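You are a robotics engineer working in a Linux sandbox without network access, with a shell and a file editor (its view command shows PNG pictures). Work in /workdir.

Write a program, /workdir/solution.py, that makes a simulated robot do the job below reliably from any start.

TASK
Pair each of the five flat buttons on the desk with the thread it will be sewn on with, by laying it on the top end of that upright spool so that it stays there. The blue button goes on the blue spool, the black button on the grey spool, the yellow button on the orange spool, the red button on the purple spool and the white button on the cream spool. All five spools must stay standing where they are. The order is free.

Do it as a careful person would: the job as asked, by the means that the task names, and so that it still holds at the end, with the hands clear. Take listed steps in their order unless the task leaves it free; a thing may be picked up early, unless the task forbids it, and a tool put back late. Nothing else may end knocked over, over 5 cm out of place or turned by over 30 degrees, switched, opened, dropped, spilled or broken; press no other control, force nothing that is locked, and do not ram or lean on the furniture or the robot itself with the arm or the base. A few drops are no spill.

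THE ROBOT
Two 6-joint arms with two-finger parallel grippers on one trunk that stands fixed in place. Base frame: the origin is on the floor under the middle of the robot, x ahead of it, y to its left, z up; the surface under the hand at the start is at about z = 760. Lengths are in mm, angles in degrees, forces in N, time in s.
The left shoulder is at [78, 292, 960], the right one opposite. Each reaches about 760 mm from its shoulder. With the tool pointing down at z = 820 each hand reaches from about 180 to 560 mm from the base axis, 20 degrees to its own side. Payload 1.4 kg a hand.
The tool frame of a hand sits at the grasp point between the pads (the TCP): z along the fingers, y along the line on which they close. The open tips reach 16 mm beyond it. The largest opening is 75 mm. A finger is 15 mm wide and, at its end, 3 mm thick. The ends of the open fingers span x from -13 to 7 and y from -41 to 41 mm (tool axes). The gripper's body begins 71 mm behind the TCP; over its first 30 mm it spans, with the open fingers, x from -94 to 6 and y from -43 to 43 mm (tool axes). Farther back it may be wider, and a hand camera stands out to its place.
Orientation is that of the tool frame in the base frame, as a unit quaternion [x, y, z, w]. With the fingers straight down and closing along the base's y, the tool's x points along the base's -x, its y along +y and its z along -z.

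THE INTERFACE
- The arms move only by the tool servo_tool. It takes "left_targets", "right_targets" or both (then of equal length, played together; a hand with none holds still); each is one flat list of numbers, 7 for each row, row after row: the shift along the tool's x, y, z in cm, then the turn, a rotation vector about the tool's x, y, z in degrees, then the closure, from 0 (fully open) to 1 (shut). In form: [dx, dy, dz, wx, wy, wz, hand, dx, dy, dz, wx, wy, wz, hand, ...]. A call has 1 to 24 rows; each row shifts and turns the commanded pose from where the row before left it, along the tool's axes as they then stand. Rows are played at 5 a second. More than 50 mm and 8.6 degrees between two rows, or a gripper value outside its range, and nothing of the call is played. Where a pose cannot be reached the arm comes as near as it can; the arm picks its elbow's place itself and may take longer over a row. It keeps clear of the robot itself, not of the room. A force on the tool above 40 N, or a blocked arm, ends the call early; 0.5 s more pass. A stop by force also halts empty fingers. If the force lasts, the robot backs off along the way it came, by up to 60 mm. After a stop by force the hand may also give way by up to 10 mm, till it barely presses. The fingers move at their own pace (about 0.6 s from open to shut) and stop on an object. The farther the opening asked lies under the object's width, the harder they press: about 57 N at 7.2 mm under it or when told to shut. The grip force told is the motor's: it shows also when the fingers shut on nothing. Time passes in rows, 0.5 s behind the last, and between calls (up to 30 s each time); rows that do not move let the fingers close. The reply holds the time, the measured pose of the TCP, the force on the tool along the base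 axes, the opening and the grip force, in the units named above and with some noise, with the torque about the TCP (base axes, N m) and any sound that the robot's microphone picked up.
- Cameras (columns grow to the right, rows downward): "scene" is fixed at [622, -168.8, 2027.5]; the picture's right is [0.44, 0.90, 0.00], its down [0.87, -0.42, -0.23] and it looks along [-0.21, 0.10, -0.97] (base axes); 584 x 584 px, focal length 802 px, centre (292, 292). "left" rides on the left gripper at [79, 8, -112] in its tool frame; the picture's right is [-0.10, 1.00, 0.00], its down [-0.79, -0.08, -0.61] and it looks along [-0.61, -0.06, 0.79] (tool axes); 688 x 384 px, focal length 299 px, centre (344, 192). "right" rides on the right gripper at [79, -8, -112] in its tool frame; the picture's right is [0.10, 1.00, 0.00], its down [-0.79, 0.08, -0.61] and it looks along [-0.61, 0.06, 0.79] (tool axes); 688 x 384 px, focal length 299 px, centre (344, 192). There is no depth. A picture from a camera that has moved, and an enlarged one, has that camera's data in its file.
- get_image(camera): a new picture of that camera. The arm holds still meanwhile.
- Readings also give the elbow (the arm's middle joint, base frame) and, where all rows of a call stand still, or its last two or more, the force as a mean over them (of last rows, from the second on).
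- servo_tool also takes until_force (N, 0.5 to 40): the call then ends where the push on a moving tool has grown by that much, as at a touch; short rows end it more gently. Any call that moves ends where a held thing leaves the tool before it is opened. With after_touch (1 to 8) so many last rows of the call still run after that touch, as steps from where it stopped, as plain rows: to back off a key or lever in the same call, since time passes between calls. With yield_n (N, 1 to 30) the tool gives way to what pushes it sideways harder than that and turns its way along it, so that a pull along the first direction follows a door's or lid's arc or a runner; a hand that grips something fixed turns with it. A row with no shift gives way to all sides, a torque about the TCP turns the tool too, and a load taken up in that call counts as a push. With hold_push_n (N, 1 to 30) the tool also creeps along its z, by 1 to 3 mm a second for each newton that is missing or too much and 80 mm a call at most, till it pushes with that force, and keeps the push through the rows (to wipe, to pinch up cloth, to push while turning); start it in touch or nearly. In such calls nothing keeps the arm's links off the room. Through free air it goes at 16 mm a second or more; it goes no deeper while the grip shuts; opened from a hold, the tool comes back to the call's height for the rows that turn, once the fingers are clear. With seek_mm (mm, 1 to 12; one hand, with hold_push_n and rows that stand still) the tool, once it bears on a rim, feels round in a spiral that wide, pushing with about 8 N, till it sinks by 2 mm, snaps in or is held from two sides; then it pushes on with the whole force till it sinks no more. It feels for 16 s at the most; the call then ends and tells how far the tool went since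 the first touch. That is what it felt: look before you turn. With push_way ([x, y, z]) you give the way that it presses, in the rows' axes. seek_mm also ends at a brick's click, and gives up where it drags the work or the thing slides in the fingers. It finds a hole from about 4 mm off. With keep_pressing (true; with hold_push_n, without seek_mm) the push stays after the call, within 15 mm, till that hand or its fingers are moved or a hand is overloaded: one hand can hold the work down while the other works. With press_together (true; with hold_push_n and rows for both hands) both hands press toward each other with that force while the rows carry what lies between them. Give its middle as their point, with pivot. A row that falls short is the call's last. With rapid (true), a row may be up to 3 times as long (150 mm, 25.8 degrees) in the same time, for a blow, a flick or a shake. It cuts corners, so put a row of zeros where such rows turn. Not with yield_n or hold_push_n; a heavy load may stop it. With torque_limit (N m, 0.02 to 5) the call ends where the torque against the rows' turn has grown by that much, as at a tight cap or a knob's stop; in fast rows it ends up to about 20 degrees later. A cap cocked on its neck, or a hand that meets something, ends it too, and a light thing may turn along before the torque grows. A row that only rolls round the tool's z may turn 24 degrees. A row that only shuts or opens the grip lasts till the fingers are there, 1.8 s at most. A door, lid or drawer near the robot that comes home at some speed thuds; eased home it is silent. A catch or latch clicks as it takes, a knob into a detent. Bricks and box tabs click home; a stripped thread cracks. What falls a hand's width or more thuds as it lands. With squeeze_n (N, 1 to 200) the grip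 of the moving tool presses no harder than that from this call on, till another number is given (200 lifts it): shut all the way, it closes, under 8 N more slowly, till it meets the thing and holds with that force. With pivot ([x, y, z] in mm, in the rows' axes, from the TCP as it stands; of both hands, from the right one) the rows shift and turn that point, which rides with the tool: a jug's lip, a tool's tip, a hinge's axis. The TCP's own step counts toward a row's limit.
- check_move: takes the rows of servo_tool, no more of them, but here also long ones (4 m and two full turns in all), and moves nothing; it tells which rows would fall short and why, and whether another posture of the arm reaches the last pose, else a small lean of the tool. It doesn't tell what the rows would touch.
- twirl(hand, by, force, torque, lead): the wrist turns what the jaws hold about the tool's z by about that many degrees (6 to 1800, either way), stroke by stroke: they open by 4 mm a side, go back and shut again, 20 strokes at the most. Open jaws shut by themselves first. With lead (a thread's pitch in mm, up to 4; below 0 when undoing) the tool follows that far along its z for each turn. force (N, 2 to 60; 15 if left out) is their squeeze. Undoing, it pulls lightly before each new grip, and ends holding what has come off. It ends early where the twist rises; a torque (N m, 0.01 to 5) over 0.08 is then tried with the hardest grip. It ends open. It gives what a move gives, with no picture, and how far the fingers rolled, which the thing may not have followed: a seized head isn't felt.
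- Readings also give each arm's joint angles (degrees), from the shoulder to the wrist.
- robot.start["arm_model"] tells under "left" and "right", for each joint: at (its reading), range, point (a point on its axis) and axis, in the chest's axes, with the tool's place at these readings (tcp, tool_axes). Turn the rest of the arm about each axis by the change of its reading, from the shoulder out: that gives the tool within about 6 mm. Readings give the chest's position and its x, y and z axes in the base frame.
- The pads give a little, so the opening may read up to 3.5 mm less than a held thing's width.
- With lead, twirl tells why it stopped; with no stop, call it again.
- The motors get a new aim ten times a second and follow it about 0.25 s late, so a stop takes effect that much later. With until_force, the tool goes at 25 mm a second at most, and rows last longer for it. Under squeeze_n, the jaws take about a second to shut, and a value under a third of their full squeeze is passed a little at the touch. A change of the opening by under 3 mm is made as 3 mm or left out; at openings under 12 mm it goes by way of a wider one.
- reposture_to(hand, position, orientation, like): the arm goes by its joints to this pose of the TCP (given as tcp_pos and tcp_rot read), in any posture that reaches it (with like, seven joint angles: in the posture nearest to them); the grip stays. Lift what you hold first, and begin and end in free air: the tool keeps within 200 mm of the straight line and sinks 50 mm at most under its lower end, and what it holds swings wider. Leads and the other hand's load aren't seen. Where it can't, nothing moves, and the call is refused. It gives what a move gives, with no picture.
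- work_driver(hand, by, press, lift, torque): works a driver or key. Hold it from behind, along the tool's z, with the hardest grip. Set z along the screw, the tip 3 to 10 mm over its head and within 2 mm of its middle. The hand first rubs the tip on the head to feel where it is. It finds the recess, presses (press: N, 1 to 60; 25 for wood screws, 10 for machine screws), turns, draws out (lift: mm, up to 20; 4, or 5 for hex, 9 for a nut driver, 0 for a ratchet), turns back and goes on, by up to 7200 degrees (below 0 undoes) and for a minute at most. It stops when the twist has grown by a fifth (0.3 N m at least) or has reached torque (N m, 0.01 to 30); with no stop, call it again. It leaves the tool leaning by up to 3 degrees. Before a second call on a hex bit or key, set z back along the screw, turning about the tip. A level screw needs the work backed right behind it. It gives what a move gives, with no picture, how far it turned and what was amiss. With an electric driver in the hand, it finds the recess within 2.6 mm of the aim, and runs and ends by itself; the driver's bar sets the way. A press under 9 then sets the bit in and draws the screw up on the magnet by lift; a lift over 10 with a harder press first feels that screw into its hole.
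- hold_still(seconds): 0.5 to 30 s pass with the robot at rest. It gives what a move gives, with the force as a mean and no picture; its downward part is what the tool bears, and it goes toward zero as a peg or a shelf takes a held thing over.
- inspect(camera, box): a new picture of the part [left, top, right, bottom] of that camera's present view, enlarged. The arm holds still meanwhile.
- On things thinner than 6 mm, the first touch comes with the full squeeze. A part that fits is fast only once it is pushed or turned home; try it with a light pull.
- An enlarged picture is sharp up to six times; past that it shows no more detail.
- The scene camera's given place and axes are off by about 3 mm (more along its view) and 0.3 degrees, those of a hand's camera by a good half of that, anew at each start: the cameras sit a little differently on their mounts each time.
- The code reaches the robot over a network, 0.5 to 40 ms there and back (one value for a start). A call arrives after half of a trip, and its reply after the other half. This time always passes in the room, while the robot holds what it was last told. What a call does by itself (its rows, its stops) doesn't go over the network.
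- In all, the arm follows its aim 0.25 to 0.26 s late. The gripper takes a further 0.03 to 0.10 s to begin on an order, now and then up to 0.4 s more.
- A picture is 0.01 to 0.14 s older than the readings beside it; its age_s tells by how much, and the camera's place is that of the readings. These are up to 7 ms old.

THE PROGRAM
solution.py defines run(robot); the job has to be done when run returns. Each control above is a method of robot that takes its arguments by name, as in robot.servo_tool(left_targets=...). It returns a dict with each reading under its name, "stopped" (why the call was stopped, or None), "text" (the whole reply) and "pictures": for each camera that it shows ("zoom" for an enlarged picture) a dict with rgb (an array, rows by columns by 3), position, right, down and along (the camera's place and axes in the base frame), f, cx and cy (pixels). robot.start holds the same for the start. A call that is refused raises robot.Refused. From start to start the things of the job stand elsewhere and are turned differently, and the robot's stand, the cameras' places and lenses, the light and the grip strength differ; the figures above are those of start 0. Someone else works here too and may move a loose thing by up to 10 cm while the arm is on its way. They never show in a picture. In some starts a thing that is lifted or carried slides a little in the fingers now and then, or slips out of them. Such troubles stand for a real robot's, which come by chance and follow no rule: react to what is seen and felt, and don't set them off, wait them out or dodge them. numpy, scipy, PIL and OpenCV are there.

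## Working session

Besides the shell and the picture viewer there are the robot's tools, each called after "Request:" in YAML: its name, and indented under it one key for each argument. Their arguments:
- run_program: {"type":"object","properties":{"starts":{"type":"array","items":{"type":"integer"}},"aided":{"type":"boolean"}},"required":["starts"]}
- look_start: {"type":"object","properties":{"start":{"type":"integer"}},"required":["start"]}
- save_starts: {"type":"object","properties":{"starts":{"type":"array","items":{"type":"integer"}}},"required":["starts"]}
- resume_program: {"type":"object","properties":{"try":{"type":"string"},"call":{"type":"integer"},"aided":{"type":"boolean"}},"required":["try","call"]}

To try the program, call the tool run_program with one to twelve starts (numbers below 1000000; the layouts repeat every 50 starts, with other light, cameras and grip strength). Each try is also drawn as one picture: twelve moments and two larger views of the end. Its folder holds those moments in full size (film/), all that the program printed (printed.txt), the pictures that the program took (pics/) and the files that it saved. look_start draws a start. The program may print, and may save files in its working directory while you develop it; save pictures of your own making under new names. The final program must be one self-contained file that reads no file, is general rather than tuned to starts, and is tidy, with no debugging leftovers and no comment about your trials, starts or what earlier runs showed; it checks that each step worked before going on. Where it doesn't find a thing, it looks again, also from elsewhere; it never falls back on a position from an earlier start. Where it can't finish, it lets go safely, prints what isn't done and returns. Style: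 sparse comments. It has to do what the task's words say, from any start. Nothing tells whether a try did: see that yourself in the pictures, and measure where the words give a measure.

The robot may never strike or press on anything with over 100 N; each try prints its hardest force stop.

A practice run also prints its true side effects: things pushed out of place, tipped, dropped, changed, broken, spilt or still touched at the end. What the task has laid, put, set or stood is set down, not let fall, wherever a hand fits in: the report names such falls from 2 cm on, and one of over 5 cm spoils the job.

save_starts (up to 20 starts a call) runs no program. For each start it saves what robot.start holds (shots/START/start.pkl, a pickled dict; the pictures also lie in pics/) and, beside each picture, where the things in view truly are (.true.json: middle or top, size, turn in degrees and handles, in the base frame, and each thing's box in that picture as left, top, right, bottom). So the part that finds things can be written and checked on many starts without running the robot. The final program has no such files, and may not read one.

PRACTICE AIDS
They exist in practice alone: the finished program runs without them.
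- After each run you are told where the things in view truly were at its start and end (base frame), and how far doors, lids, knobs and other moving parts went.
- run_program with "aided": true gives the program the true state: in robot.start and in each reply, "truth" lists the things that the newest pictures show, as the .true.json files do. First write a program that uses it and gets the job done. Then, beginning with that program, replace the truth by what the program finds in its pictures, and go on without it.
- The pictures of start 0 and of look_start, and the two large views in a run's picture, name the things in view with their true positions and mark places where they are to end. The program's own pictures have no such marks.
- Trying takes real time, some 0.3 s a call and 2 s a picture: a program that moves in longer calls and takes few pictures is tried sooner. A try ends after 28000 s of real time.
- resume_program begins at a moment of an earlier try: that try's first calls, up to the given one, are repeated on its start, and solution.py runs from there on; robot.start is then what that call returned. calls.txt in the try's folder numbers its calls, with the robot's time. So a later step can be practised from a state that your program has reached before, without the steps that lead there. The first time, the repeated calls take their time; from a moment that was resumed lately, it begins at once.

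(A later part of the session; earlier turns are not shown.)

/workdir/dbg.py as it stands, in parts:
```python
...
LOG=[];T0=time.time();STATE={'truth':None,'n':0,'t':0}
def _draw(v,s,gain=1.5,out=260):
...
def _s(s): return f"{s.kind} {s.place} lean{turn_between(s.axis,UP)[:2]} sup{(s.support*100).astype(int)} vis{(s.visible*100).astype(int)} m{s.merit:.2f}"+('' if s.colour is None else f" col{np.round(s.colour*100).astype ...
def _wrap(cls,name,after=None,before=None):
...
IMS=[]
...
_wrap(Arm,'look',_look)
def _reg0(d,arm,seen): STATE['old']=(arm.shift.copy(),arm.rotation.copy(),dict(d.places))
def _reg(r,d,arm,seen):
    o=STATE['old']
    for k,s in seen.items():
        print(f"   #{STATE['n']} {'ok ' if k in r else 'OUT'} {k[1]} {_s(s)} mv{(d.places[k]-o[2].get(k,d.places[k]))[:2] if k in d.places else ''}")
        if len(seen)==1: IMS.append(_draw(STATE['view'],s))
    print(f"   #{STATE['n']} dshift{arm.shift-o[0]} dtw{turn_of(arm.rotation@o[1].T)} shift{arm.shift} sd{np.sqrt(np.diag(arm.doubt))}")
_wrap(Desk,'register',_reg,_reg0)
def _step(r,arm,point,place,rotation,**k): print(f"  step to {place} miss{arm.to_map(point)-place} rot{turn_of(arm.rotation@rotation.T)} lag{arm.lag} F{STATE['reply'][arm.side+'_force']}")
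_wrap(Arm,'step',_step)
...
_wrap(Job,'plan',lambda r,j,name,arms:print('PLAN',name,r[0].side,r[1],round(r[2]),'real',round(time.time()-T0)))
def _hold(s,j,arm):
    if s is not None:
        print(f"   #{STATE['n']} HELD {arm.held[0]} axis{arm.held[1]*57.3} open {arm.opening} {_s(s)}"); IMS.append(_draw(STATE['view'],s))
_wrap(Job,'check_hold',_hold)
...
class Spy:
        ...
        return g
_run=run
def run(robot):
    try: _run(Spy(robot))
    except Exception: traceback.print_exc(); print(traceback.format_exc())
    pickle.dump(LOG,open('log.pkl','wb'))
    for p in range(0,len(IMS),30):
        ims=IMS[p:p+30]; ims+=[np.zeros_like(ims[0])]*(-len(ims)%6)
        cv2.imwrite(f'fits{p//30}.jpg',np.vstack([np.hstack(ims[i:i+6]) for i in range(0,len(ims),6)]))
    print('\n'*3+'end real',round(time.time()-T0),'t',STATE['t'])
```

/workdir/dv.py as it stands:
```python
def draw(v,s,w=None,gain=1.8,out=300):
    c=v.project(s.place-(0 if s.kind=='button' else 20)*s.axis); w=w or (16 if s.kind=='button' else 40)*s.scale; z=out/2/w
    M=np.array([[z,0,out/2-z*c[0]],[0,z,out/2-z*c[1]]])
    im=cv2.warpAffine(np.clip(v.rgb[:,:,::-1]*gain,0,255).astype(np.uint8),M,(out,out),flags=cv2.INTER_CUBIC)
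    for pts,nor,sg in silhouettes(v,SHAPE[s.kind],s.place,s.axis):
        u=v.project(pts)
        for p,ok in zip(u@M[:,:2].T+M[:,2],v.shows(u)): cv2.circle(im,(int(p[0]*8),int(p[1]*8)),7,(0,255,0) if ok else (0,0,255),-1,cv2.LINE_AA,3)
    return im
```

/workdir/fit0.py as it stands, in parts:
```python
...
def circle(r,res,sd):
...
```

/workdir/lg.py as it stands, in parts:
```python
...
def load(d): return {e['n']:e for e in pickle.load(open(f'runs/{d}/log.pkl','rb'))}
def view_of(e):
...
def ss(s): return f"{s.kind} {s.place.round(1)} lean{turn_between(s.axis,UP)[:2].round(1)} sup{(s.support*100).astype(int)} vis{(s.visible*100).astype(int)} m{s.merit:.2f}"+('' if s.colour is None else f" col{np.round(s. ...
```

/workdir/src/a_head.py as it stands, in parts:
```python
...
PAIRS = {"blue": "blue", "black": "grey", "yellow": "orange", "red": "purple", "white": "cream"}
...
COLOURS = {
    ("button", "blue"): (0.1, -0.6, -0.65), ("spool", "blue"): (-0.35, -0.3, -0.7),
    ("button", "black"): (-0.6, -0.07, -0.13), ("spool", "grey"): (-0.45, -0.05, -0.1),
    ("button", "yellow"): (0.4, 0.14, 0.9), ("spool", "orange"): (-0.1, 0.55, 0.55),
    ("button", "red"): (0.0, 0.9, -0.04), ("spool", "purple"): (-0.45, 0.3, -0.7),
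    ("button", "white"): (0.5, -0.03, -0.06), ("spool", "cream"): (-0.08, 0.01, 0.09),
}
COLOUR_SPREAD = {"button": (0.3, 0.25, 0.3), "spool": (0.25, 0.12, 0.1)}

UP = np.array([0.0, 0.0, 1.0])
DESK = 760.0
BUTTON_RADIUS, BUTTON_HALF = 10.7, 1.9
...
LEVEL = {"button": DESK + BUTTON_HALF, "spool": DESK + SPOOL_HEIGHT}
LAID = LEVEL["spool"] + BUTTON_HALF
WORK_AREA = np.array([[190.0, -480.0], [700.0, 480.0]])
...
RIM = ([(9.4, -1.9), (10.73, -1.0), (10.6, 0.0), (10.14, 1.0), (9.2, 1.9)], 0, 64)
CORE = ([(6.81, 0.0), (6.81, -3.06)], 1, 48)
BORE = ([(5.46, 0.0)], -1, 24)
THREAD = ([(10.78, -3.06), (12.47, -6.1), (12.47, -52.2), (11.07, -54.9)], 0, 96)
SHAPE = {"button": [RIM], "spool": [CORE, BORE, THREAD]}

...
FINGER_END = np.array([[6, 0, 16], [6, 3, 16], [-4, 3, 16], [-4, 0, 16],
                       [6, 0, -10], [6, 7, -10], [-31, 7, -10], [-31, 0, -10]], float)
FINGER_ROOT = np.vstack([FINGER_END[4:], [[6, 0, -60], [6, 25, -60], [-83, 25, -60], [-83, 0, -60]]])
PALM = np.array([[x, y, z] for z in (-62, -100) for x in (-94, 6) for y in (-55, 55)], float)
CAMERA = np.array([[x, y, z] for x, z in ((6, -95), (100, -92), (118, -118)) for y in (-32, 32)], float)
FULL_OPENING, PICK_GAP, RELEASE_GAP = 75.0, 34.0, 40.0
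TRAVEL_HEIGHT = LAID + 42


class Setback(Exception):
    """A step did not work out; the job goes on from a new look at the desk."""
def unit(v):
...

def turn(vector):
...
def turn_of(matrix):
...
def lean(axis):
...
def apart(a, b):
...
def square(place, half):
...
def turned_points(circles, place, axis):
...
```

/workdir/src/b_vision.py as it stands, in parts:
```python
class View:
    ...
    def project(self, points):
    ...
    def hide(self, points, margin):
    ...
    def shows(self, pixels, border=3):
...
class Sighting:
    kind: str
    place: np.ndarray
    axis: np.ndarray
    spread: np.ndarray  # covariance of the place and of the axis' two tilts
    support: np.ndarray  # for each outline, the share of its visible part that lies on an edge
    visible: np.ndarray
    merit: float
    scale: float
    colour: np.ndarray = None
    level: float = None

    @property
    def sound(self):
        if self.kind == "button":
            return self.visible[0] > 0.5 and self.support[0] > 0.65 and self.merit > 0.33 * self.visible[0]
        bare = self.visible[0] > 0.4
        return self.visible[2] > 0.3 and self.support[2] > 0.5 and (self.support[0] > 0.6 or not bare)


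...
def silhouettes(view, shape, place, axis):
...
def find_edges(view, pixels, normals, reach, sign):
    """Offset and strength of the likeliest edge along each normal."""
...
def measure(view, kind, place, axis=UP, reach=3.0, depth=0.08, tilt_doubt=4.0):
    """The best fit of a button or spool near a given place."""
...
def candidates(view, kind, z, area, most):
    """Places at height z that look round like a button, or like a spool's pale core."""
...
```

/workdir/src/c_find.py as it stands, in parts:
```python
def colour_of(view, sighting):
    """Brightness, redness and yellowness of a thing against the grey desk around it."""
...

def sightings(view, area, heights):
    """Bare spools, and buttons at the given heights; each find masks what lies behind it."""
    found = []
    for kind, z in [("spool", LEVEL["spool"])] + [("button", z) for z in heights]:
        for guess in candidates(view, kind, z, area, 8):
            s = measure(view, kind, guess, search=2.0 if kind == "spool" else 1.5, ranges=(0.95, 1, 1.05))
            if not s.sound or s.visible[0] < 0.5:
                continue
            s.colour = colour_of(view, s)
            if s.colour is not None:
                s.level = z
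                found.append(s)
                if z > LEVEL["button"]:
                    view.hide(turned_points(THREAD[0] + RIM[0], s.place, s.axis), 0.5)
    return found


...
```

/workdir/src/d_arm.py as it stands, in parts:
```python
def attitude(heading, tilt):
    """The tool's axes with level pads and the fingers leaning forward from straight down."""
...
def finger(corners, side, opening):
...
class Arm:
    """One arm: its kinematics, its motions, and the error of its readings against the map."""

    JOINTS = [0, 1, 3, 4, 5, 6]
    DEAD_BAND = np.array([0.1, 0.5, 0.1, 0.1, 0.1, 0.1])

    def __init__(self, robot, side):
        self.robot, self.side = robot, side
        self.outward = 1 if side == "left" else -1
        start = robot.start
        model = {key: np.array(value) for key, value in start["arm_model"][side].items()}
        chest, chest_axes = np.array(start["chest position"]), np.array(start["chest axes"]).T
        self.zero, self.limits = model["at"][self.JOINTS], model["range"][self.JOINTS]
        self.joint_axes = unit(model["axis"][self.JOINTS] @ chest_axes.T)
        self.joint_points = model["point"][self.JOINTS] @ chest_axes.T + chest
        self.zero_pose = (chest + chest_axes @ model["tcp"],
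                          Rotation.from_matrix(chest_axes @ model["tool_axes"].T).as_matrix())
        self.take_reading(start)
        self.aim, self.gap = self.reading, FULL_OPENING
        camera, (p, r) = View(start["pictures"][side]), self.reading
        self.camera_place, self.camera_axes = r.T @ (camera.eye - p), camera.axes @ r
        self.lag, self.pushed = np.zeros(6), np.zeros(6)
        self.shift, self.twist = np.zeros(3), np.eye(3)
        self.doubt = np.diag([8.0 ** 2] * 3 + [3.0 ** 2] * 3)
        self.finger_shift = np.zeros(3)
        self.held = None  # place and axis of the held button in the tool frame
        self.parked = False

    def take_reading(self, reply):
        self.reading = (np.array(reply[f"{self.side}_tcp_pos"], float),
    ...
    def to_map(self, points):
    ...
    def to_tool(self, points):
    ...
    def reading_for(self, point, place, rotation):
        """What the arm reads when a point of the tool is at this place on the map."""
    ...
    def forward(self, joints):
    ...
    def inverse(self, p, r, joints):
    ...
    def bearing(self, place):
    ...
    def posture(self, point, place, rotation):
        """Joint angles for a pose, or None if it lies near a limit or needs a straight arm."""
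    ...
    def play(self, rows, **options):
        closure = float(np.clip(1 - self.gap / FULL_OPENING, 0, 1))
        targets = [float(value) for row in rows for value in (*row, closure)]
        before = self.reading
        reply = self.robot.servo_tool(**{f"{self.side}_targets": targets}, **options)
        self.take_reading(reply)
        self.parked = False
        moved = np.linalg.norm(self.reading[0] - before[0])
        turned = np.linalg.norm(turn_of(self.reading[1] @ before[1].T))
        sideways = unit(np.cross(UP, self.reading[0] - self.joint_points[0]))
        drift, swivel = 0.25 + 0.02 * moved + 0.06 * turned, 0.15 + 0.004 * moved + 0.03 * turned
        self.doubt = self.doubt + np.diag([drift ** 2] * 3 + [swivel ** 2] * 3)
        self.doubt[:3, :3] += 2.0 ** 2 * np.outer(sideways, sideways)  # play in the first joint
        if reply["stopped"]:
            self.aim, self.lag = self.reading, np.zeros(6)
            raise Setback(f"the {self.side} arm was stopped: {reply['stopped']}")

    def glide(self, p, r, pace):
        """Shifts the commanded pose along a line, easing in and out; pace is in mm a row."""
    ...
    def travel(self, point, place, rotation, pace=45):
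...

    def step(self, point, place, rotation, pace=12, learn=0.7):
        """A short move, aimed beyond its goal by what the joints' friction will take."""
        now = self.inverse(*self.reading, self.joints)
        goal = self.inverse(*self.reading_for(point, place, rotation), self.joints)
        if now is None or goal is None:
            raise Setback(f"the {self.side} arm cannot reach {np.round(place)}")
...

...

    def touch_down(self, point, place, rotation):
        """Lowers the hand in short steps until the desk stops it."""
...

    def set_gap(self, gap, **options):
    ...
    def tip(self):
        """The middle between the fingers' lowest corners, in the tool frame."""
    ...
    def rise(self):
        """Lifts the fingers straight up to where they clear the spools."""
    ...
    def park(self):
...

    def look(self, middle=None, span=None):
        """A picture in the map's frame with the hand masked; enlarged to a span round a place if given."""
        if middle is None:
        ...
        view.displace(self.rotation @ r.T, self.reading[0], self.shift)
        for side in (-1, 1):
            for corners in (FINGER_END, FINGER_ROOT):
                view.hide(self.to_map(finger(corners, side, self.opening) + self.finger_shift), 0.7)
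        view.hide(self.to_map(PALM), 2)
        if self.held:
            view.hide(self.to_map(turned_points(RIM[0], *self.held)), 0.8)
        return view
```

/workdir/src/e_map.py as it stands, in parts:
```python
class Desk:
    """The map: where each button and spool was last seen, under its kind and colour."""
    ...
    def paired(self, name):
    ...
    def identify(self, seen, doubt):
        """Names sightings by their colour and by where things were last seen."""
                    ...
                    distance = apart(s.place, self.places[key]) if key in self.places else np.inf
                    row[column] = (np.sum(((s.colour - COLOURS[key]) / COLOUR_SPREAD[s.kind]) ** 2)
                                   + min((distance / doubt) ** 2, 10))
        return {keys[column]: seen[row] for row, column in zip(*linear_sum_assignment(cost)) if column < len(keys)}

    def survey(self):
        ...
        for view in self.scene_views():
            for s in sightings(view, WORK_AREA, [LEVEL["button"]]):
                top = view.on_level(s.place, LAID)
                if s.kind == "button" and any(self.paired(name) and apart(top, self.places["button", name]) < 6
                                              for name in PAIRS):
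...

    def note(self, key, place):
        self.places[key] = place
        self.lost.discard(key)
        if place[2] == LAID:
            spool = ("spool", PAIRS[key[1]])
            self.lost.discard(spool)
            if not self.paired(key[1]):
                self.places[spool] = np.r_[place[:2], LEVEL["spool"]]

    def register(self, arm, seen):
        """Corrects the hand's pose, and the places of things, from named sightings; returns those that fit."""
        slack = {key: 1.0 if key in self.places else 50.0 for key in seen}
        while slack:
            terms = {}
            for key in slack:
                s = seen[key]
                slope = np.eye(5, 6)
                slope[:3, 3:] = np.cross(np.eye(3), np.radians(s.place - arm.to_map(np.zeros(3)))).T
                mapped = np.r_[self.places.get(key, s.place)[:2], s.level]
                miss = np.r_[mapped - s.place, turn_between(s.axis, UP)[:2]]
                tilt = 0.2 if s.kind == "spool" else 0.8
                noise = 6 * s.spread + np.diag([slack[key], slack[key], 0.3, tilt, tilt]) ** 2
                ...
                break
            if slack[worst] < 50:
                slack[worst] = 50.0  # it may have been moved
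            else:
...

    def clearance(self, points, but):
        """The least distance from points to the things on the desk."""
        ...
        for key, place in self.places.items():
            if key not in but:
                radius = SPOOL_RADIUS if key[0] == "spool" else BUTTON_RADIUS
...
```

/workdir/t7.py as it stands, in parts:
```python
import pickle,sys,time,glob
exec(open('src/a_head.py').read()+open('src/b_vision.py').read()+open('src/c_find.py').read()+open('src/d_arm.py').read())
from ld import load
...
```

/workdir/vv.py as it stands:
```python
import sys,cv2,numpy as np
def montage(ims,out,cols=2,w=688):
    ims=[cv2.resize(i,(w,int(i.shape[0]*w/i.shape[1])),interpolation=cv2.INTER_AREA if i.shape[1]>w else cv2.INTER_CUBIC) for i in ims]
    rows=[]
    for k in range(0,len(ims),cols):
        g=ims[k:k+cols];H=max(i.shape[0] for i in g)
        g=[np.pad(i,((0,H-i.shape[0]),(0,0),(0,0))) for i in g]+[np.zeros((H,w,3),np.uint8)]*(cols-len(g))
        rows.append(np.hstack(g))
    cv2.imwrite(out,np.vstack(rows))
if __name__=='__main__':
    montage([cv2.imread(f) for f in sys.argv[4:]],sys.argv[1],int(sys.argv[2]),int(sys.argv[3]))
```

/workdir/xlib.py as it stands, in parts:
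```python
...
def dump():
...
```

```bash
cd /workdir && cat > t12.py <<'E'
from lg import *
L=load('009_start0'); ims=[]
SH=([(10.78,-3.06)],0,48)
for n,key in [(41,('spool','purple')),(47,('spool','purple')),(59,('spool','cream')),(60,('spool','cream')),(61,('spool','cream')),(63,('spool','cream'))]:
    v=view_of(L[n]); p=L[n]['places'][key]
    SHAPE['spool']=[CORE,BORE,THREAD]
    s=measure(v,key[0],p,reach=5,depth=.03); print(n,p,ss(s))
    SHAPE['spool']=[CORE,BORE,THREAD,SH]
    s=measure(v,key[0],p,reach=5,depth=.03); print(n,p,ss(s))
    c=v.project(s.place-3*s.axis); w=20*s.scale; out=500;z=out/2/w
    M=np.array([[z,0,out/2-z*c[0]],[0,z,out/2-z*c[1]]])
    im=cv2.warpAffine(np.clip(v.rgb[:,:,::-1]*2,0,255).astype(np.uint8),M,(out,out),flags=cv2.INTER_CUBIC)
    for pts,nor,sg in silhouettes(v,SHAPE[s.kind],s.place,s.axis):
        u=v.project(pts)
        for p,ok in zip(u@M[:,:2].T+M[:,2],v.shows(u)): cv2.circle(im,(int(p[0]*8),int(p[1]*8)),8,(0,255,0) if ok else (0,0,255),-1,cv2.LINE_AA,3)
    ims.append(im)
montage(ims,'v/a.png',3,500)
E
python t12.py
```

```text
41 [555.72  93.01 818.  ] spool [553.9  93.8 820.7] lean[0.7 0.9] sup[97 75 98] vis[100 100 100] m0.61
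41 [555.72  93.01 818.  ] spool [553.9  93.8 820.7] lean[0.7 0.9] sup[ 97  75 100  39] vis[100 100 100 100] m0.54
47 [555.7   92.91 818.  ] spool [555.   92.8 817.4] lean[0.1 0.2] sup[100   0 100] vis[29  0 80] m0.33
47 [555.7   92.91 818.  ] spool [554.5  93.  817.2] lean[0.3 1. ] sup[ 0  0 98 66] vis[33  0 80 56] m0.25
59 [476.21 219.3  818.  ] spool [475.8 218.7 817.4] lean[-0.3 -0.1] sup[95 83 79] vis[100 100 100] m0.47
59 [476.21 219.3  818.  ] spool [475.7 218.7 817.5] lean[-0.3 -0.1] sup[95 83 80 41] vis[100 100 100 100] m0.42
60 [475.93 219.27 818.  ] spool [477.7 218.9 815.4] lean[-0.3 -0.8] sup[100 100  76] vis[43 20 78] m0.24
60 [475.93 219.27 818.  ] spool [477.7 218.9 815.5] lean[-0.3 -0.8] sup[100 100  74  21] vis[43 20 78 58] m0.20
61 [475.92 219.29 818.  ] spool [477.6 218.7 812.1] lean[0.4 1.5] sup[ 0  0 84] vis[ 0  0 73] m0.13
61 [475.92 219.29 818.  ] spool [477.5 218.6 814.8] lean[-0.4 -0.1] sup[ 0  0 77 78] vis[ 0  0 72 39] m0.14
63 [475.96 219.15 818.  ] spool [477.8 219.  812.3] lean[0.4 1.5] sup[ 0  0 83] vis[16  0 75] m0.13
63 [475.96 219.15 818.  ] spool [477.6 218.9 815.1] lean[-0.3 -0. ] sup[ 0  0 74 71] vis[ 0  0 73 43] m0.15
```

View /workdir/v/a.png

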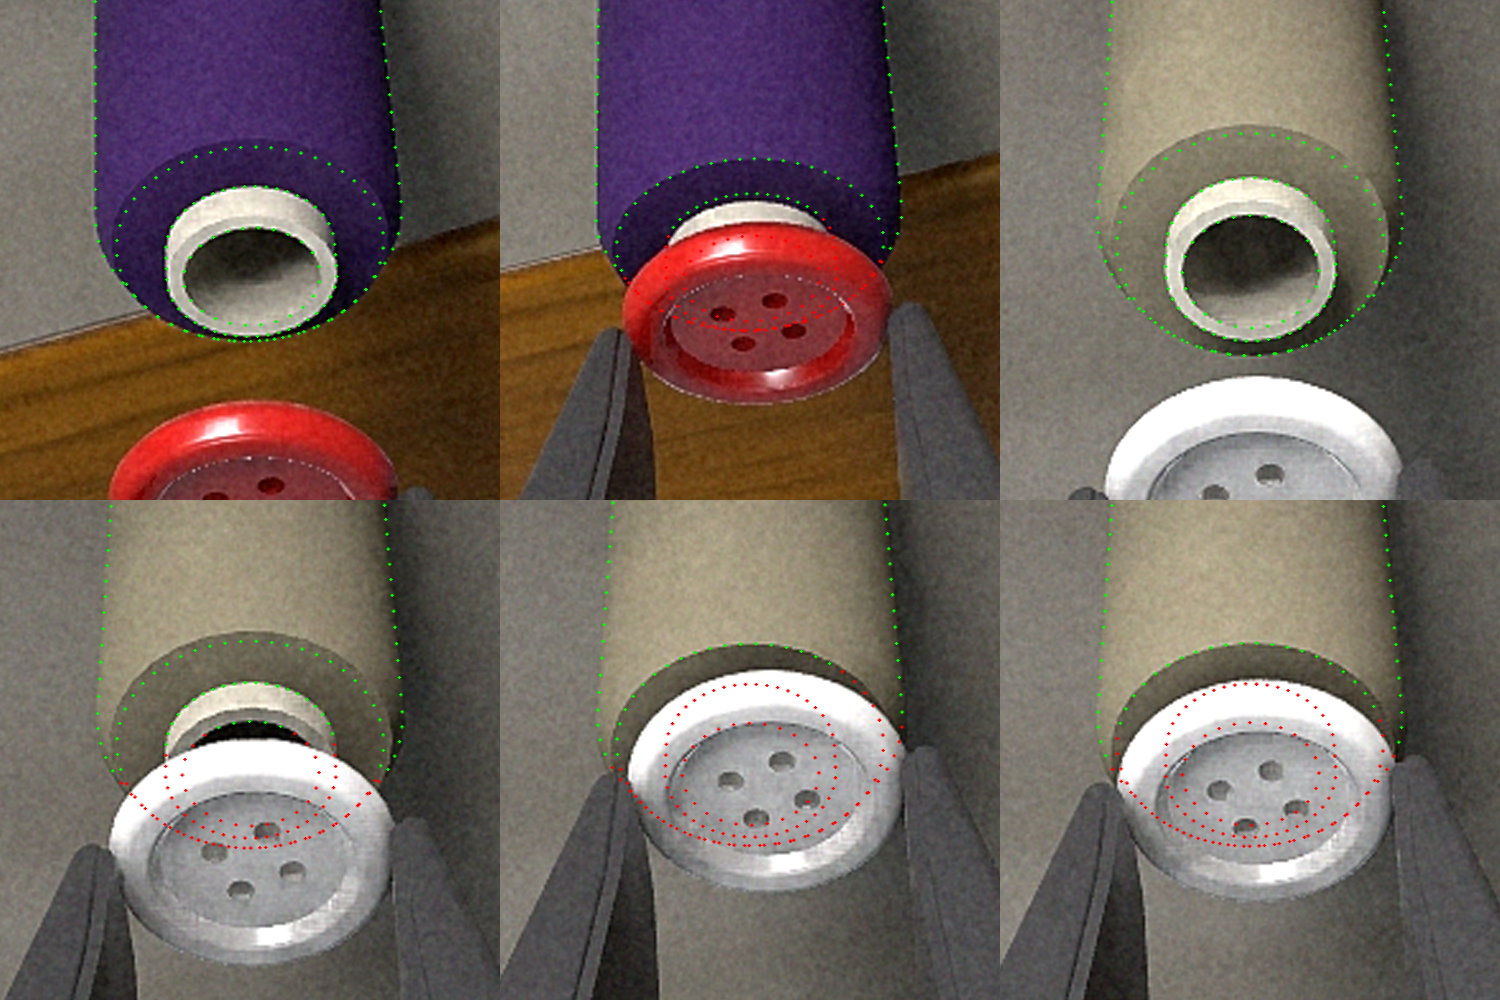

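```bash
cd /workdir && cat > t13.py <<'E'
from lg import *
L=load('009_start0')
for n,key in [(41,('spool','purple')),(42,('spool','purple')),(46,('spool','purple')),(59,('spool','cream')),(60,('spool','cream'))]:
    v=view_of(L[n]); p=L[n]['places'][key]
    s=measure(v,key[0],p,reach=5,depth=.03)
    r,h=11.15,-3.4
    for it in range(3):
        pts,nor,_=next(silhouettes(v,[([(r,h)],0,90)],s.place,s.axis)); u=v.project(pts)
        m,e=find_edges(v,u,nor,0.6*s.scale,0)
        rad=unit(pts-(s.place+h*s.axis)); near=(rad@unit((v.eye-s.place)*[1,1,0])>-0.1)&v.shows(u)&(e>3)
        J=np.stack([((v.project(pts+0.1*d)-u)*nor).sum(1)*10 for d in(rad,s.axis)],1)
        x=np.linalg.lstsq(J[near],m[near],rcond=None)[0]; r+=x[0];h+=x[1]
    print(n,round(r,2),round(h,2),near.sum(),np.std(m[near]).round(2))
E
python t13.py
```

```text
41 11.18 -3.51 47 0.26
42 11.24 -3.47 46 0.36
46 11.22 -3.48 48 0.44
59 11.28 -3.47 49 0.33
60 11.39 -3.47 49 0.34
```

```bash
cd /workdir && python - <<'E'
s=open('src/a_head.py').read()
s=s.replace('''COLOUR_SPREAD = {"button": (0.3, 0.25, 0.3), "spool": (0.25, 0.12, 0.1)}
''','')
s=s.replace('THREAD = ([(10.78, -3.06),','SHOULDER = ([(11.25, -3.48)], 0, 32)\nTHREAD = ([(11.25, -3.48),').replace('[CORE, BORE, THREAD]','[CORE, BORE, THREAD, SHOULDER]')
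s=s.replace('''TRAVEL_HEIGHT = LAID + 42
''','''TRAVEL_HEIGHT = LAID + 42
SQUEEZE = 25
TRIES = 6
''')
open('src/a_head.py','w').write(s)

s=open('src/b_vision.py').read()
s=s.replace('''        bare = self.visible[0] > 0.4
        return self.visible[2] > 0.3 and self.support[2] > 0.5 and (self.support[0] > 0.6 or not bare)
''','''        return self.visible[2] > 0.3 and self.support[2] > 0.55 and (self.support[0] > 0.5 or self.visible[0] < 0.5)
''')
s=s.replace('''    level: float = None
''','''    level: float = None  # the height at which it must be
''')
open('src/b_vision.py','w').write(s)

s=open('src/c_find.py').read()
s=s[:s.index('def sightings')]+'''def colour_cost(colour, key):
    usual = np.array(COLOURS[key])
    return np.sum(((colour - usual) / np.r_[0.3, 0.07 + 0.33 * np.abs(usual[1:])]) ** 2)


def spool_under(view, button):
    """The spool on which a button lies, or None."""
    before = view.hidden.copy()
    view.hide(turned_points(RIM[0], button.place, button.axis), 0.8)
    spool = measure(view, "spool", button.place - BUTTON_HALF * UP, reach=5, depth=0.04)
    view.hidden = before
    return spool if spool.sound else None


def sightings(view, area, raised):
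    """Bare spools, buttons on spools (if raised) and buttons on the desk; a spool masks what lies behind it."""
    found = []
    for kind, z in [("spool", LEVEL["spool"])] + raised * [("button", LAID)] + [("button", LEVEL["button"])]:
        for guess in candidates(view, kind, z, area, 8):
            s = measure(view, kind, guess, depth=0.1)
            if not s.sound or s.visible[0] < 0.5 or s.scale < 0.75:
                continue
            if raised and (abs(s.place[2] - z) > 25 or z == LAID and spool_under(view, s) is None):
                continue
            s.colour, s.level = colour_of(view, s), z
            if s.colour is not None:
                found.append(s)
                if z > LEVEL["button"]:
                    view.hide(turned_points(THREAD[0] + RIM[0] * (z == LAID), s.place, s.axis), 0.5)
    return found


'''
open('src/c_find.py','w').write(s)

s=open('src/d_arm.py').read()
s=s.replace("DEAD_BAND = np.array([0.1, 0.5, 0.1, 0.1, 0.1, 0.1])","DEAD_BAND = np.array([0.15, 0.5, 0.25, 0.2, 0.15, 0.15])")
s=s.replace("        self.lag, self.pushed = np.zeros(6), np.zeros(6)\n        self.shift,","        self.lead = np.outer([-1, 1], self.DEAD_BAND)  # by how much each joint trails, going down and up\n        self.shift,")
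s=s.replace("self.aim, self.lag = self.reading, np.zeros(6)","self.aim = self.reading")
s=s.replace("        self.lag, self.pushed = np.zeros(6), np.zeros(6)\n        self.glide","        self.lead = np.outer([-1, 1], self.DEAD_BAND)\n        self.glide")
a=s.index("    def step(");b=s.index("    def touch_down")
s=s[:a]+'''    def step(self, point, place, rotation, pace=12, learn=0.6):
        """A short move, aimed beyond its goal by what the joints' friction will take."""
        start = self.inverse(*self.reading, self.joints)
        goal = self.inverse(*self.reading_for(point, place, rotation), self.joints)
        if start is None or goal is None:
            raise Setback(f"the {self.side} arm cannot reach {np.round(place)}")
        ways = np.array([goal < start - 0.05, goal > start + 0.05])
        lead = np.where(ways.any(axis=0), (ways * self.lead).sum(axis=0), self.lead.mean(axis=0))
        self.glide(*self.forward(goal + lead)[:2], pace)
        end = self.inverse(*self.reading, self.joints)
        self.trace = start, goal, lead, end
        if end is not None:
            stuck = np.abs(end - start) < 0.2 * np.abs(goal - start)
            more = learn * (goal - end + stuck * np.sign(goal - start) * 0.15)
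            self.lead = np.sort(np.clip(self.lead + ways * more, -2, 2), axis=0)

'''+s[b:]
s=s.replace('''    def look(self, middle=None, span=None):
        """A picture in the map's frame with the hand masked; enlarged to a span round a place if given."""''','''    def look(self, middle=None, span=None, masked=True):
        """A picture in the map's frame, with the hand masked; enlarged to a span round a place if given."""''')
s=s.replace('''        for side in (-1, 1):
            for corners in (FINGER_END, FINGER_ROOT):
                view.hide(self.to_map(finger(corners, side, self.opening) + self.finger_shift), 0.7)
        view.hide(self.to_map(PALM), 2)
        if self.held:
            view.hide(self.to_map(turned_points(RIM[0], *self.held)), 0.8)
''','''        if masked:
            for side in (-1, 1):
                view.hide(self.to_map(finger(FINGER_END, side, self.opening) + self.finger_shift), 1)
                view.hide(self.to_map(finger(FINGER_ROOT, side, self.opening) + self.finger_shift), 2)
            view.hide(self.to_map(PALM), 2)
            if self.held:
                view.hide(self.to_map(turned_points(RIM[0], *self.held)), 0.8)
''')
open('src/d_arm.py','w').write(s)

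s=open('src/e_map.py').read()
s=s.replace('''                    row[column] = (np.sum(((s.colour - COLOURS[key]) / COLOUR_SPREAD[s.kind]) ** 2)
                                   + min((distance / doubt) ** 2, 10))''','''                    row[column] = colour_cost(s.colour, key) + min((distance / doubt) ** 2, 10)''')
s=s.replace("sightings(view, WORK_AREA, [LEVEL[\"button\"]])","sightings(view, WORK_AREA, raised=False)").replace('''self.places["button", name]) < 6''','''self.places["button", name]) < 9''')
a=s.index("    def note(");b=s.index("        while slack:")
s=s[:a]+'''    def note(self, key, place):
        """Enters a place. A bare spool bears no button; a raised button has its spool under it."""
        name = next(name for name in PAIRS if key in (("button", name), ("spool", PAIRS[name])))
        button, spool = ("button", name), ("spool", PAIRS[name])
        if key == spool and self.paired(name):
            self.places[button] = np.r_[self.places[button][:2], LEVEL["button"]]
            self.lost.add(button)
        self.places[key] = place
        self.lost.discard(key)
        if place[2] == LAID and spool in self.lost:
            self.lost.discard(spool)
            if not self.paired(name):
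                self.places[spool] = np.r_[place[:2], LEVEL["spool"]]

    def register(self, arm, seen, sure):
        """Corrects the hand's pose and the map from named sightings, and returns those that fit.

        Only a sure sighting may put a thing in a new place.
        """
        slack = {key: 1.0 if key in self.places else 60.0 for key in seen if sure or key in self.places}
'''+s[b:]
s=s.replace('''            if slack[worst] < 50:
                slack[worst] = 50.0  # it may have been moved''','''            if sure and slack[worst] < 60:
                slack[worst] = 60.0''')
open('src/e_map.py','w').write(s)
E
cat > src/f_job.py <<'E'
def hand_points(opening):
    """Points all over the underside of the fingers, the palm and the camera, from between the tips."""
    def fill(corners):
        a, b = (corners[i] for i in np.triu_indices(len(corners), 1))
        return np.vstack([a + share * (b - a) for share in np.linspace(0, 1, 9)])

    parts = [finger(corners, side, opening) for corners in (FINGER_END, FINGER_ROOT) for side in (-1, 1)]
    return np.unique(np.vstack([fill(part) for part in parts + [PALM[:4], CAMERA]]), axis=0) - FINGER_END[0]


def at_height(place, z):
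    return np.r_[place[:2], z]


class Job:
    def __init__(self, robot):
        self.arms = [Arm(robot, side) for side in ("left", "right")]
        self.desk = Desk(robot)
        self.body = hand_points(RELEASE_GAP)
        self.confirmed = set()

    # Looking

    def survey(self):
        for arm in self.arms:
            arm.park()
        self.desk.survey()

    def look_at(self, arm, key, place, level):
        """A close look at one thing; tells whether it is there."""
        reach = min(6 + 2 * np.sqrt(np.diag(arm.doubt)[:3].max()), 22)
        middle, span = (place, 34 + 2 * reach) if key[0] == "button" else (place - 22 * UP, 70 + 2 * reach)
        view = arm.look(middle, span)
        s = measure(view, key[0], place, reach=reach, depth=0.02 + reach / 300)
        s.colour, s.level = colour_of(view, s), level
        if not s.sound or s.colour is not None and colour_cost(s.colour, key) > 18:
            return False
        return key in self.desk.register(arm, {key: s}, sure=True)

    def look_around(self, arm, place):
        """A wide look from the hand, and a close one at what seems out of place; returns what was found."""
        seen = self.desk.identify(sightings(arm.look(), square(place, 200), raised=True), 20)
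        from_hand = {key: arm.to_tool(s.place) for key, s in seen.items()}
        found = self.desk.register(arm, seen, sure=False)
        return found | {key for key in seen if key not in found
                        and self.look_at(arm, key, arm.to_map(from_hand[key]), seen[key].level)}

    def fix_on(self, arm, key):
        """Measures the hand against a thing that should be where the map has it."""
        place = self.desk.places[key]
        if not (self.look_at(arm, key, place, place[2]) or key in self.look_around(arm, place)):
            self.desk.lost.add(key)
            raise Setback(f"the {key[1]} {key[0]} is not where it was")
        if np.linalg.norm(self.desk.places[key] - place) > 10:
            raise Setback(f"the {key[1]} {key[0]} has moved")

    def view_from(self, arm, place):
        """Looks at a place from a little short of it, high above the spools."""
        heading = 0.6 * arm.bearing(place)
        for tilt, back in [(5, 90), (5, 50), (5, 10), (20, 90), (35, 110), (45, 180)]:
            rotation = attitude(heading, tilt)
            spot = at_height(place - back * turn([0, 0, heading])[:, 0], TRAVEL_HEIGHT + 8)
            if (spot[0] > 250 or back == 10) and arm.posture(arm.tip(), spot, rotation) is not None:
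                for other in self.arms:
                    if other is not arm:
                        other.park()
                arm.rise()
                arm.travel(arm.tip(), spot, rotation)
                return self.look_around(arm, place)
        return set()

    def search(self, key, arm=None, most=16):
        """Looks for a lost thing with the hands' cameras, first near where it was."""
        spots = [np.array([x, y, DESK]) for x in (340, 470, 600) for y in range(-360, 361, 180)]
        if key in self.desk.places:
            last = self.desk.places[key]
            spots = [last] + sorted(spots, key=lambda spot: apart(spot, last))
        for spot in spots[:most]:
            if key in self.desk.lost:
                self.view_from(arm or self.arms[int(spot[1] < 0)], spot)
        if key in self.desk.lost:
            raise Setback(f"the {key[1]} {key[0]} cannot be found")

    # Planning

    def best_heading(self, arm, key, place, tilt):
        """Cost and heading of the roomiest way to bring the fingertips to a place at a thing."""
        usual, options = 0.6 * arm.bearing(place), []
        line_of_sight = np.linspace(0, 1, 20)[:, None] * (arm.camera_place - FINGER_END[0])
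        for heading in usual + np.arange(-80, 81, 8):
            room, sight = (self.desk.clearance(place + points @ attitude(heading, tilt).T, key)
                           for points in (self.body, line_of_sight))
            if room > 1:
                cost = max(15 - room, 0) ** 2 + 5 * max(11 - sight, 0) + ((heading - usual) / 12) ** 2
                options.append((cost, heading))
        for cost, heading in sorted(options):
            if all(arm.posture(arm.tip(), at_height(place, z), attitude(heading, tilt)) is not None
                   for z in (TRAVEL_HEIGHT, place[2])):
                return cost, heading
        return np.inf, None

    def plan(self, name, arms):
        """Arm, tilt and heading to pick a button; the tilt stays, so it must reach the spool too."""
        button, spool = ("button", name), ("spool", PAIRS[name])
        top, spot = self.desk.places[spool], at_height(self.desk.places[button], DESK)
        least, best = np.inf, None
        for arm in sorted(arms, key=lambda arm: apart(top, arm.joint_points[0])):
            for tilt in (12, 18, 6, 24, 30, 36, 42):
                cost = ((tilt - 12) / 5) ** 2 + apart(top, arm.joint_points[0]) / 10
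                if cost < least:
                    cost += self.best_heading(arm, spool, top, tilt)[0]
                if cost < least:
                    more, heading = self.best_heading(arm, button, spot, tilt)
                    if cost + more < least:
                        least, best = cost + more, (arm, tilt, heading)
        if best is None:
            raise Setback(f"no hand can get at the {name} button and reach its spool")
        return best

    # Handling

    def offset(self, arm, key, point):
        return arm.to_map(point) - self.desk.places[key]

    def home_in(self, arm, key, point, rotation, height, within):
        """Brings a point of the tool to a height over a thing, by sight."""
        for attempt in range(8):
            arm.step(point, self.desk.places[key] + height * UP, rotation)
            self.fix_on(arm, key)
            miss = self.offset(arm, key, point) - height * UP
            if max(np.linalg.norm(miss[:2]) / within, abs(miss[2]) / (2 + 0.1 * height)) < 1 + 0.15 * attempt:
                return
        raise Setback(f"the {arm.side} hand does not settle over the {key[1]} {key[0]}")

    def check_hold(self, arm):
        """Measures where the button sits between the fingers; tells whether it has slid."""
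        if not 15 < arm.opening < 25:
            arm.held = None
            raise Setback("the fingers hold no button")
        place, axis = arm.to_map(arm.held[0]), arm.rotation @ arm.held[1]
        view = arm.look(place, 48, masked=False)
        fits = [measure(view, "button", place, turn(angle * arm.rotation[:, 1]) @ axis, 9, 0.05, 8)
                for angle in (0, -5, 5, -12, 12, -22, 22)]
        s = max(fits, key=lambda s: s.merit - 0.01 * np.linalg.norm(s.place - place))
        slid = s.sound and np.linalg.norm(view.project(s.place) - view.project(place)) > 0.8 * s.scale
        if slid or s.sound and np.linalg.norm(s.place - place) < 2.5:
            share = 1 if slid else 0.3
            arm.held = (arm.to_tool(place + share * (s.place - place)),
                        arm.rotation.T @ unit(axis + share * (s.axis - axis)))
        self.last = s
        return slid

    def pick(self, name):
        key = ("button", name)
        arm = self.plan(name, self.arms)[0]
        if key not in self.view_from(arm, self.desk.places[key]):
            self.fix_on(arm, key)
        _, tilt, heading = self.plan(name, [arm])
        rotation = attitude(heading, tilt)
        grip = arm.tip() + attitude(0, tilt).T @ [2.5, 0, BUTTON_HALF]
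        place = self.desk.places[key]
        arm.gap = PICK_GAP
        arm.travel(grip, at_height(place, TRAVEL_HEIGHT), rotation)
        arm.step(grip, at_height(place, LAID + 22), rotation)
        self.look_around(arm, place)
        if apart(place, self.desk.places[key]) > 10:
            raise Setback(f"the {name} button has moved")
        if self.desk.clearance(at_height(place, DESK) + self.body @ rotation.T, key) < 0:
            raise Setback(f"there is no room at the {name} button")
        self.home_in(arm, key, grip, rotation, 68, 3)
        self.home_in(arm, key, grip, rotation, 35, 2.5)
        for _ in range(3):
            self.home_in(arm, key, grip, rotation, 10, 1.5)
            arm.touch_down(grip, self.desk.places[key], rotation)
            self.fix_on(arm, key)
            miss = turn([0, 0, heading]).T @ self.offset(arm, key, grip)
            if np.all(np.abs(miss) < [2.5, 3.5, 5]):
                break
            arm.step(grip, arm.to_map(grip) + 10 * UP, rotation, learn=0)
        else:
            raise Setback(f"the fingers do not come down round the {name} button")
        arm.set_gap(0, squeeze_n=SQUEEZE)
        arm.held = arm.to_tool(self.desk.places[key]), arm.rotation.T @ UP
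        self.check_hold(arm)
        arm.grip = key, tilt, arm.held[0]
        arm.rise()
        self.check_hold(arm)
        return arm

    def level_attitude(self, arm, key):
        """The attitude in which the held button lies level over a spool."""
        _, tilt, first_place = arm.grip
        place, axis = arm.held
        pitch = np.degrees(np.arctan2(-axis[0], -axis[2]))
        tilt = pitch if abs(pitch - tilt) > 4 else tilt
        heading = self.best_heading(arm, key, self.desk.places[key], tilt)[1] if -10 < tilt < 48 else None
        if heading is None:
            raise Setback(f"the {arm.side} hand cannot bring the button level over the {key[1]} spool")
        rotation = attitude(heading, tilt)
        if lean(rotation @ axis) > 10 or (rotation @ (place - first_place))[2] > 3:
            raise Setback("the button sits badly in the fingers")
        return rotation

    def lower_onto(self, arm, key):
        """Brings the held button to just above a spool's top."""
        if key in self.desk.lost:
            self.search(key, arm, most=5)
        rotation = self.level_attitude(arm, key)
        arm.rise()
        place = self.desk.places[key]
        arm.travel(arm.held[0], at_height(place, TRAVEL_HEIGHT), rotation)
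        self.look_around(arm, place)
        if apart(place, self.desk.places[key]) > 10:
            raise Setback(f"the {key[1]} spool has moved")
        for height in (24, 9, 9, 9, 9):
            if self.check_hold(arm):
                raise Setback("the button has slid in the fingers")
            underside = arm.held[0] - BUTTON_HALF * arm.held[1]
            self.home_in(arm, key, underside, rotation, height, 2 if height > 9 else 1.3)
            if height > 9:
                continue
            for _ in range(6):
                gap = self.offset(arm, key, underside)[2]
                if gap < 2:
                    break
                arm.step(underside, self.desk.places[key] + max(gap - 3.5, 1) * UP, rotation)
            self.fix_on(arm, key)
            miss = self.offset(arm, key, underside)
            if np.linalg.norm(miss[:2]) < 2.2 and miss[2] < 3.2 and not self.check_hold(arm):
                return
            arm.step(underside, arm.to_map(underside) + 9 * UP, rotation, learn=0)
        raise Setback(f"the button does not come to rest over the {key[1]} spool")

    def lay(self, arm, name):
        button, spool = ("button", name), ("spool", PAIRS[name])
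        for attempts_left in range(4, -1, -1):
            try:
                self.lower_onto(arm, spool)
                break
            except Setback as setback:
                if not attempts_left or not 15 < arm.opening < 25:
                    raise
                print(f"{setback}; coming in again")
                arm.rise()
        arm.set_gap(RELEASE_GAP)
        arm.held = None
        arm.rise()
        self.desk.places[button] = at_height(self.desk.places[spool], LAID)
        self.fix_on(arm, button)

    def put_back(self, arm):
        """Sets the held button down on the desk, where it came from or on a free spot near by."""
        key, tilt, _ = arm.grip
        self.view_from(arm, self.desk.places[key])
        for shift in ([0, 0, 0], [35, 0, 0], [20, 40, 0], [20, -40, 0]):
            spot = at_height(self.desk.places[key], DESK) + shift
            heading = self.best_heading(arm, key, spot, tilt)[1]
            if heading is not None and self.desk.clearance(spot[None], key) > 15:
                break
        else:
            raise Setback("there is no free spot for the button")
        rotation, spot = attitude(heading, tilt), at_height(spot, LEVEL["button"])
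        arm.rise()
        arm.travel(arm.held[0], at_height(spot, TRAVEL_HEIGHT), rotation)
        for height in (80, 60, 30, 12):
            arm.step(arm.held[0], spot + height * UP, rotation)
            if height >= 60:
                self.look_around(arm, spot)
        arm.touch_down(arm.held[0], spot, rotation)
        arm.set_gap(PICK_GAP)
        arm.held = None
        self.desk.places[key] = spot

    def pair(self, name):
        for key in (("button", name), ("spool", PAIRS[name])):
            self.search(key)
        if self.desk.paired(name):
            self.confirmed.add(name)
        else:
            self.confirmed.clear()
            self.lay(self.pick(name), name)

    def recover(self):
        """Puts down what is held and lifts the hands clear."""
        for arm in self.arms:
            for _ in range(3):
                try:
                    if arm.held and 15 < arm.opening < 25:
                        self.put_back(arm)
                    elif arm.gap < PICK_GAP:
                        arm.held = None
                        arm.set_gap(PICK_GAP)
                    arm.park()
                    break
                except Setback as setback:
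                    print(setback)

    def done(self, name):
        return self.desk.paired(name) and (name in self.confirmed or ("button", name) not in self.desk.lost)


def run(robot):
    job = Job(robot)
    tries = dict.fromkeys(PAIRS, 0)
    while True:
        job.survey()
        waiting = [name for name in PAIRS if not job.done(name) and tries[name] < TRIES]
        if not waiting:
            break
        name = min(waiting, key=lambda name: (job.desk.paired(name), tries[name]))
        tries[name] += 1
        try:
            job.pair(name)
        except Setback as setback:
            print(f"{name} button: {setback}")
            job.recover()
    for name, spool in PAIRS.items():
        print(f"the {name} button {'lies' if job.done(name) else 'is NOT'} on the {spool} spool")
E
python - <<'E'
s=open('/workdir/src/e_map.py').read()
s=s.replace("if key not in but:","if key != but:")
open('/workdir/src/e_map.py','w').write(s)
s=open('/workdir/src/d_arm.py').read()
s=s.replace("        self.parked = False\n\n    def take","        self.grip = None  # its key, the tilt and its place in the tool frame when it was picked\n        self.parked = False\n\n    def take")
open('/workdir/src/d_arm.py','w').write(s)
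s=open('/workdir/dbg.py').read()
s=s.replace("def _reg0(d,arm,seen):","def _reg0(d,arm,seen,sure):").replace("def _reg(r,d,arm,seen):","def _reg(r,d,arm,seen,sure):").replace("if len(seen)==1: IMS","if sure: IMS")
s=s.replace('''def _step(r,arm,point,place,rotation,**k): print(f"  step to {place} miss{arm.to_map(point)-place} rot{turn_of(arm.rotation@rotation.T)} lag{arm.lag} F{STATE['reply'][arm.side+'_force']}")''','''STEPS=[]
def _step(r,arm,point,place,rotation,**k):
    STEPS.append((arm.side,arm.trace,k,arm.to_map(point)-place,STATE['t']))
    print(f"  step to {place} miss{arm.to_map(point)-place} rot{turn_of(arm.rotation@rotation.T)} F{STATE['reply'][arm.side+'_force']}")''')
s=s.replace('''def _hold(s,j,arm):
    if s is not None:
        print(f"   #{STATE['n']} HELD {arm.held[0]} axis{arm.held[1]*57.3} open {arm.opening} {_s(s)}"); IMS.append(_draw(STATE['view'],s))''','''def _hold(r,j,arm):
    s=j.last
    print(f"   #{STATE['n']} HELD slid={r} {arm.held[0]} axis{arm.held[1]*57.3} fit{arm.to_tool(s.place)} {(s.axis@arm.rotation*57.3)[:2]} open {arm.opening} sup{s.support[0]:.2f} m{s.merit:.2f}"); IMS.append(_draw(STATE['view'],s))
_m=measure
def measure(*a,**k):
    STATE['s']=_m(*a,**k); return STATE['s']
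def _la(r,j,arm,key,*a):
    if not r: print(f"   #{STATE['n']} LOOKFAIL {key} {_s(STATE['s'])}"); IMS.append(255-_draw(STATE['view'],STATE['s']))
_wrap(Job,'look_at',_la)''')
s=s.replace("pickle.dump(LOG,open('log.pkl','wb'))","pickle.dump(LOG,open('log.pkl','wb')); pickle.dump(STEPS,open('steps.pkl','wb'))")
s=s.replace("print('\\n'*3+'end real'","print(('.'*99+'\\n')*0+'end real'")
s=s.replace('''_run=run
def run(robot):
    try: _run(Spy(robot))''','''_run=run
_print=print;_OUT=[]
def print(*a):
    t=' '.join(map(str,a)); _OUT.append(t)
    if not t.startswith((' ','PLAN','SURVEY','the ')) or 'NOT' in t or ';' in t: _print(t[:300])
def run(robot):
    try: _run(Spy(robot))''')
s+="    open('log.txt','w').write('\\n'.join(_OUT))\n"
open('/workdir/dbg.py','w').write(s)
E
sh mk.sh dbg.py
```

```text
(no output)
```

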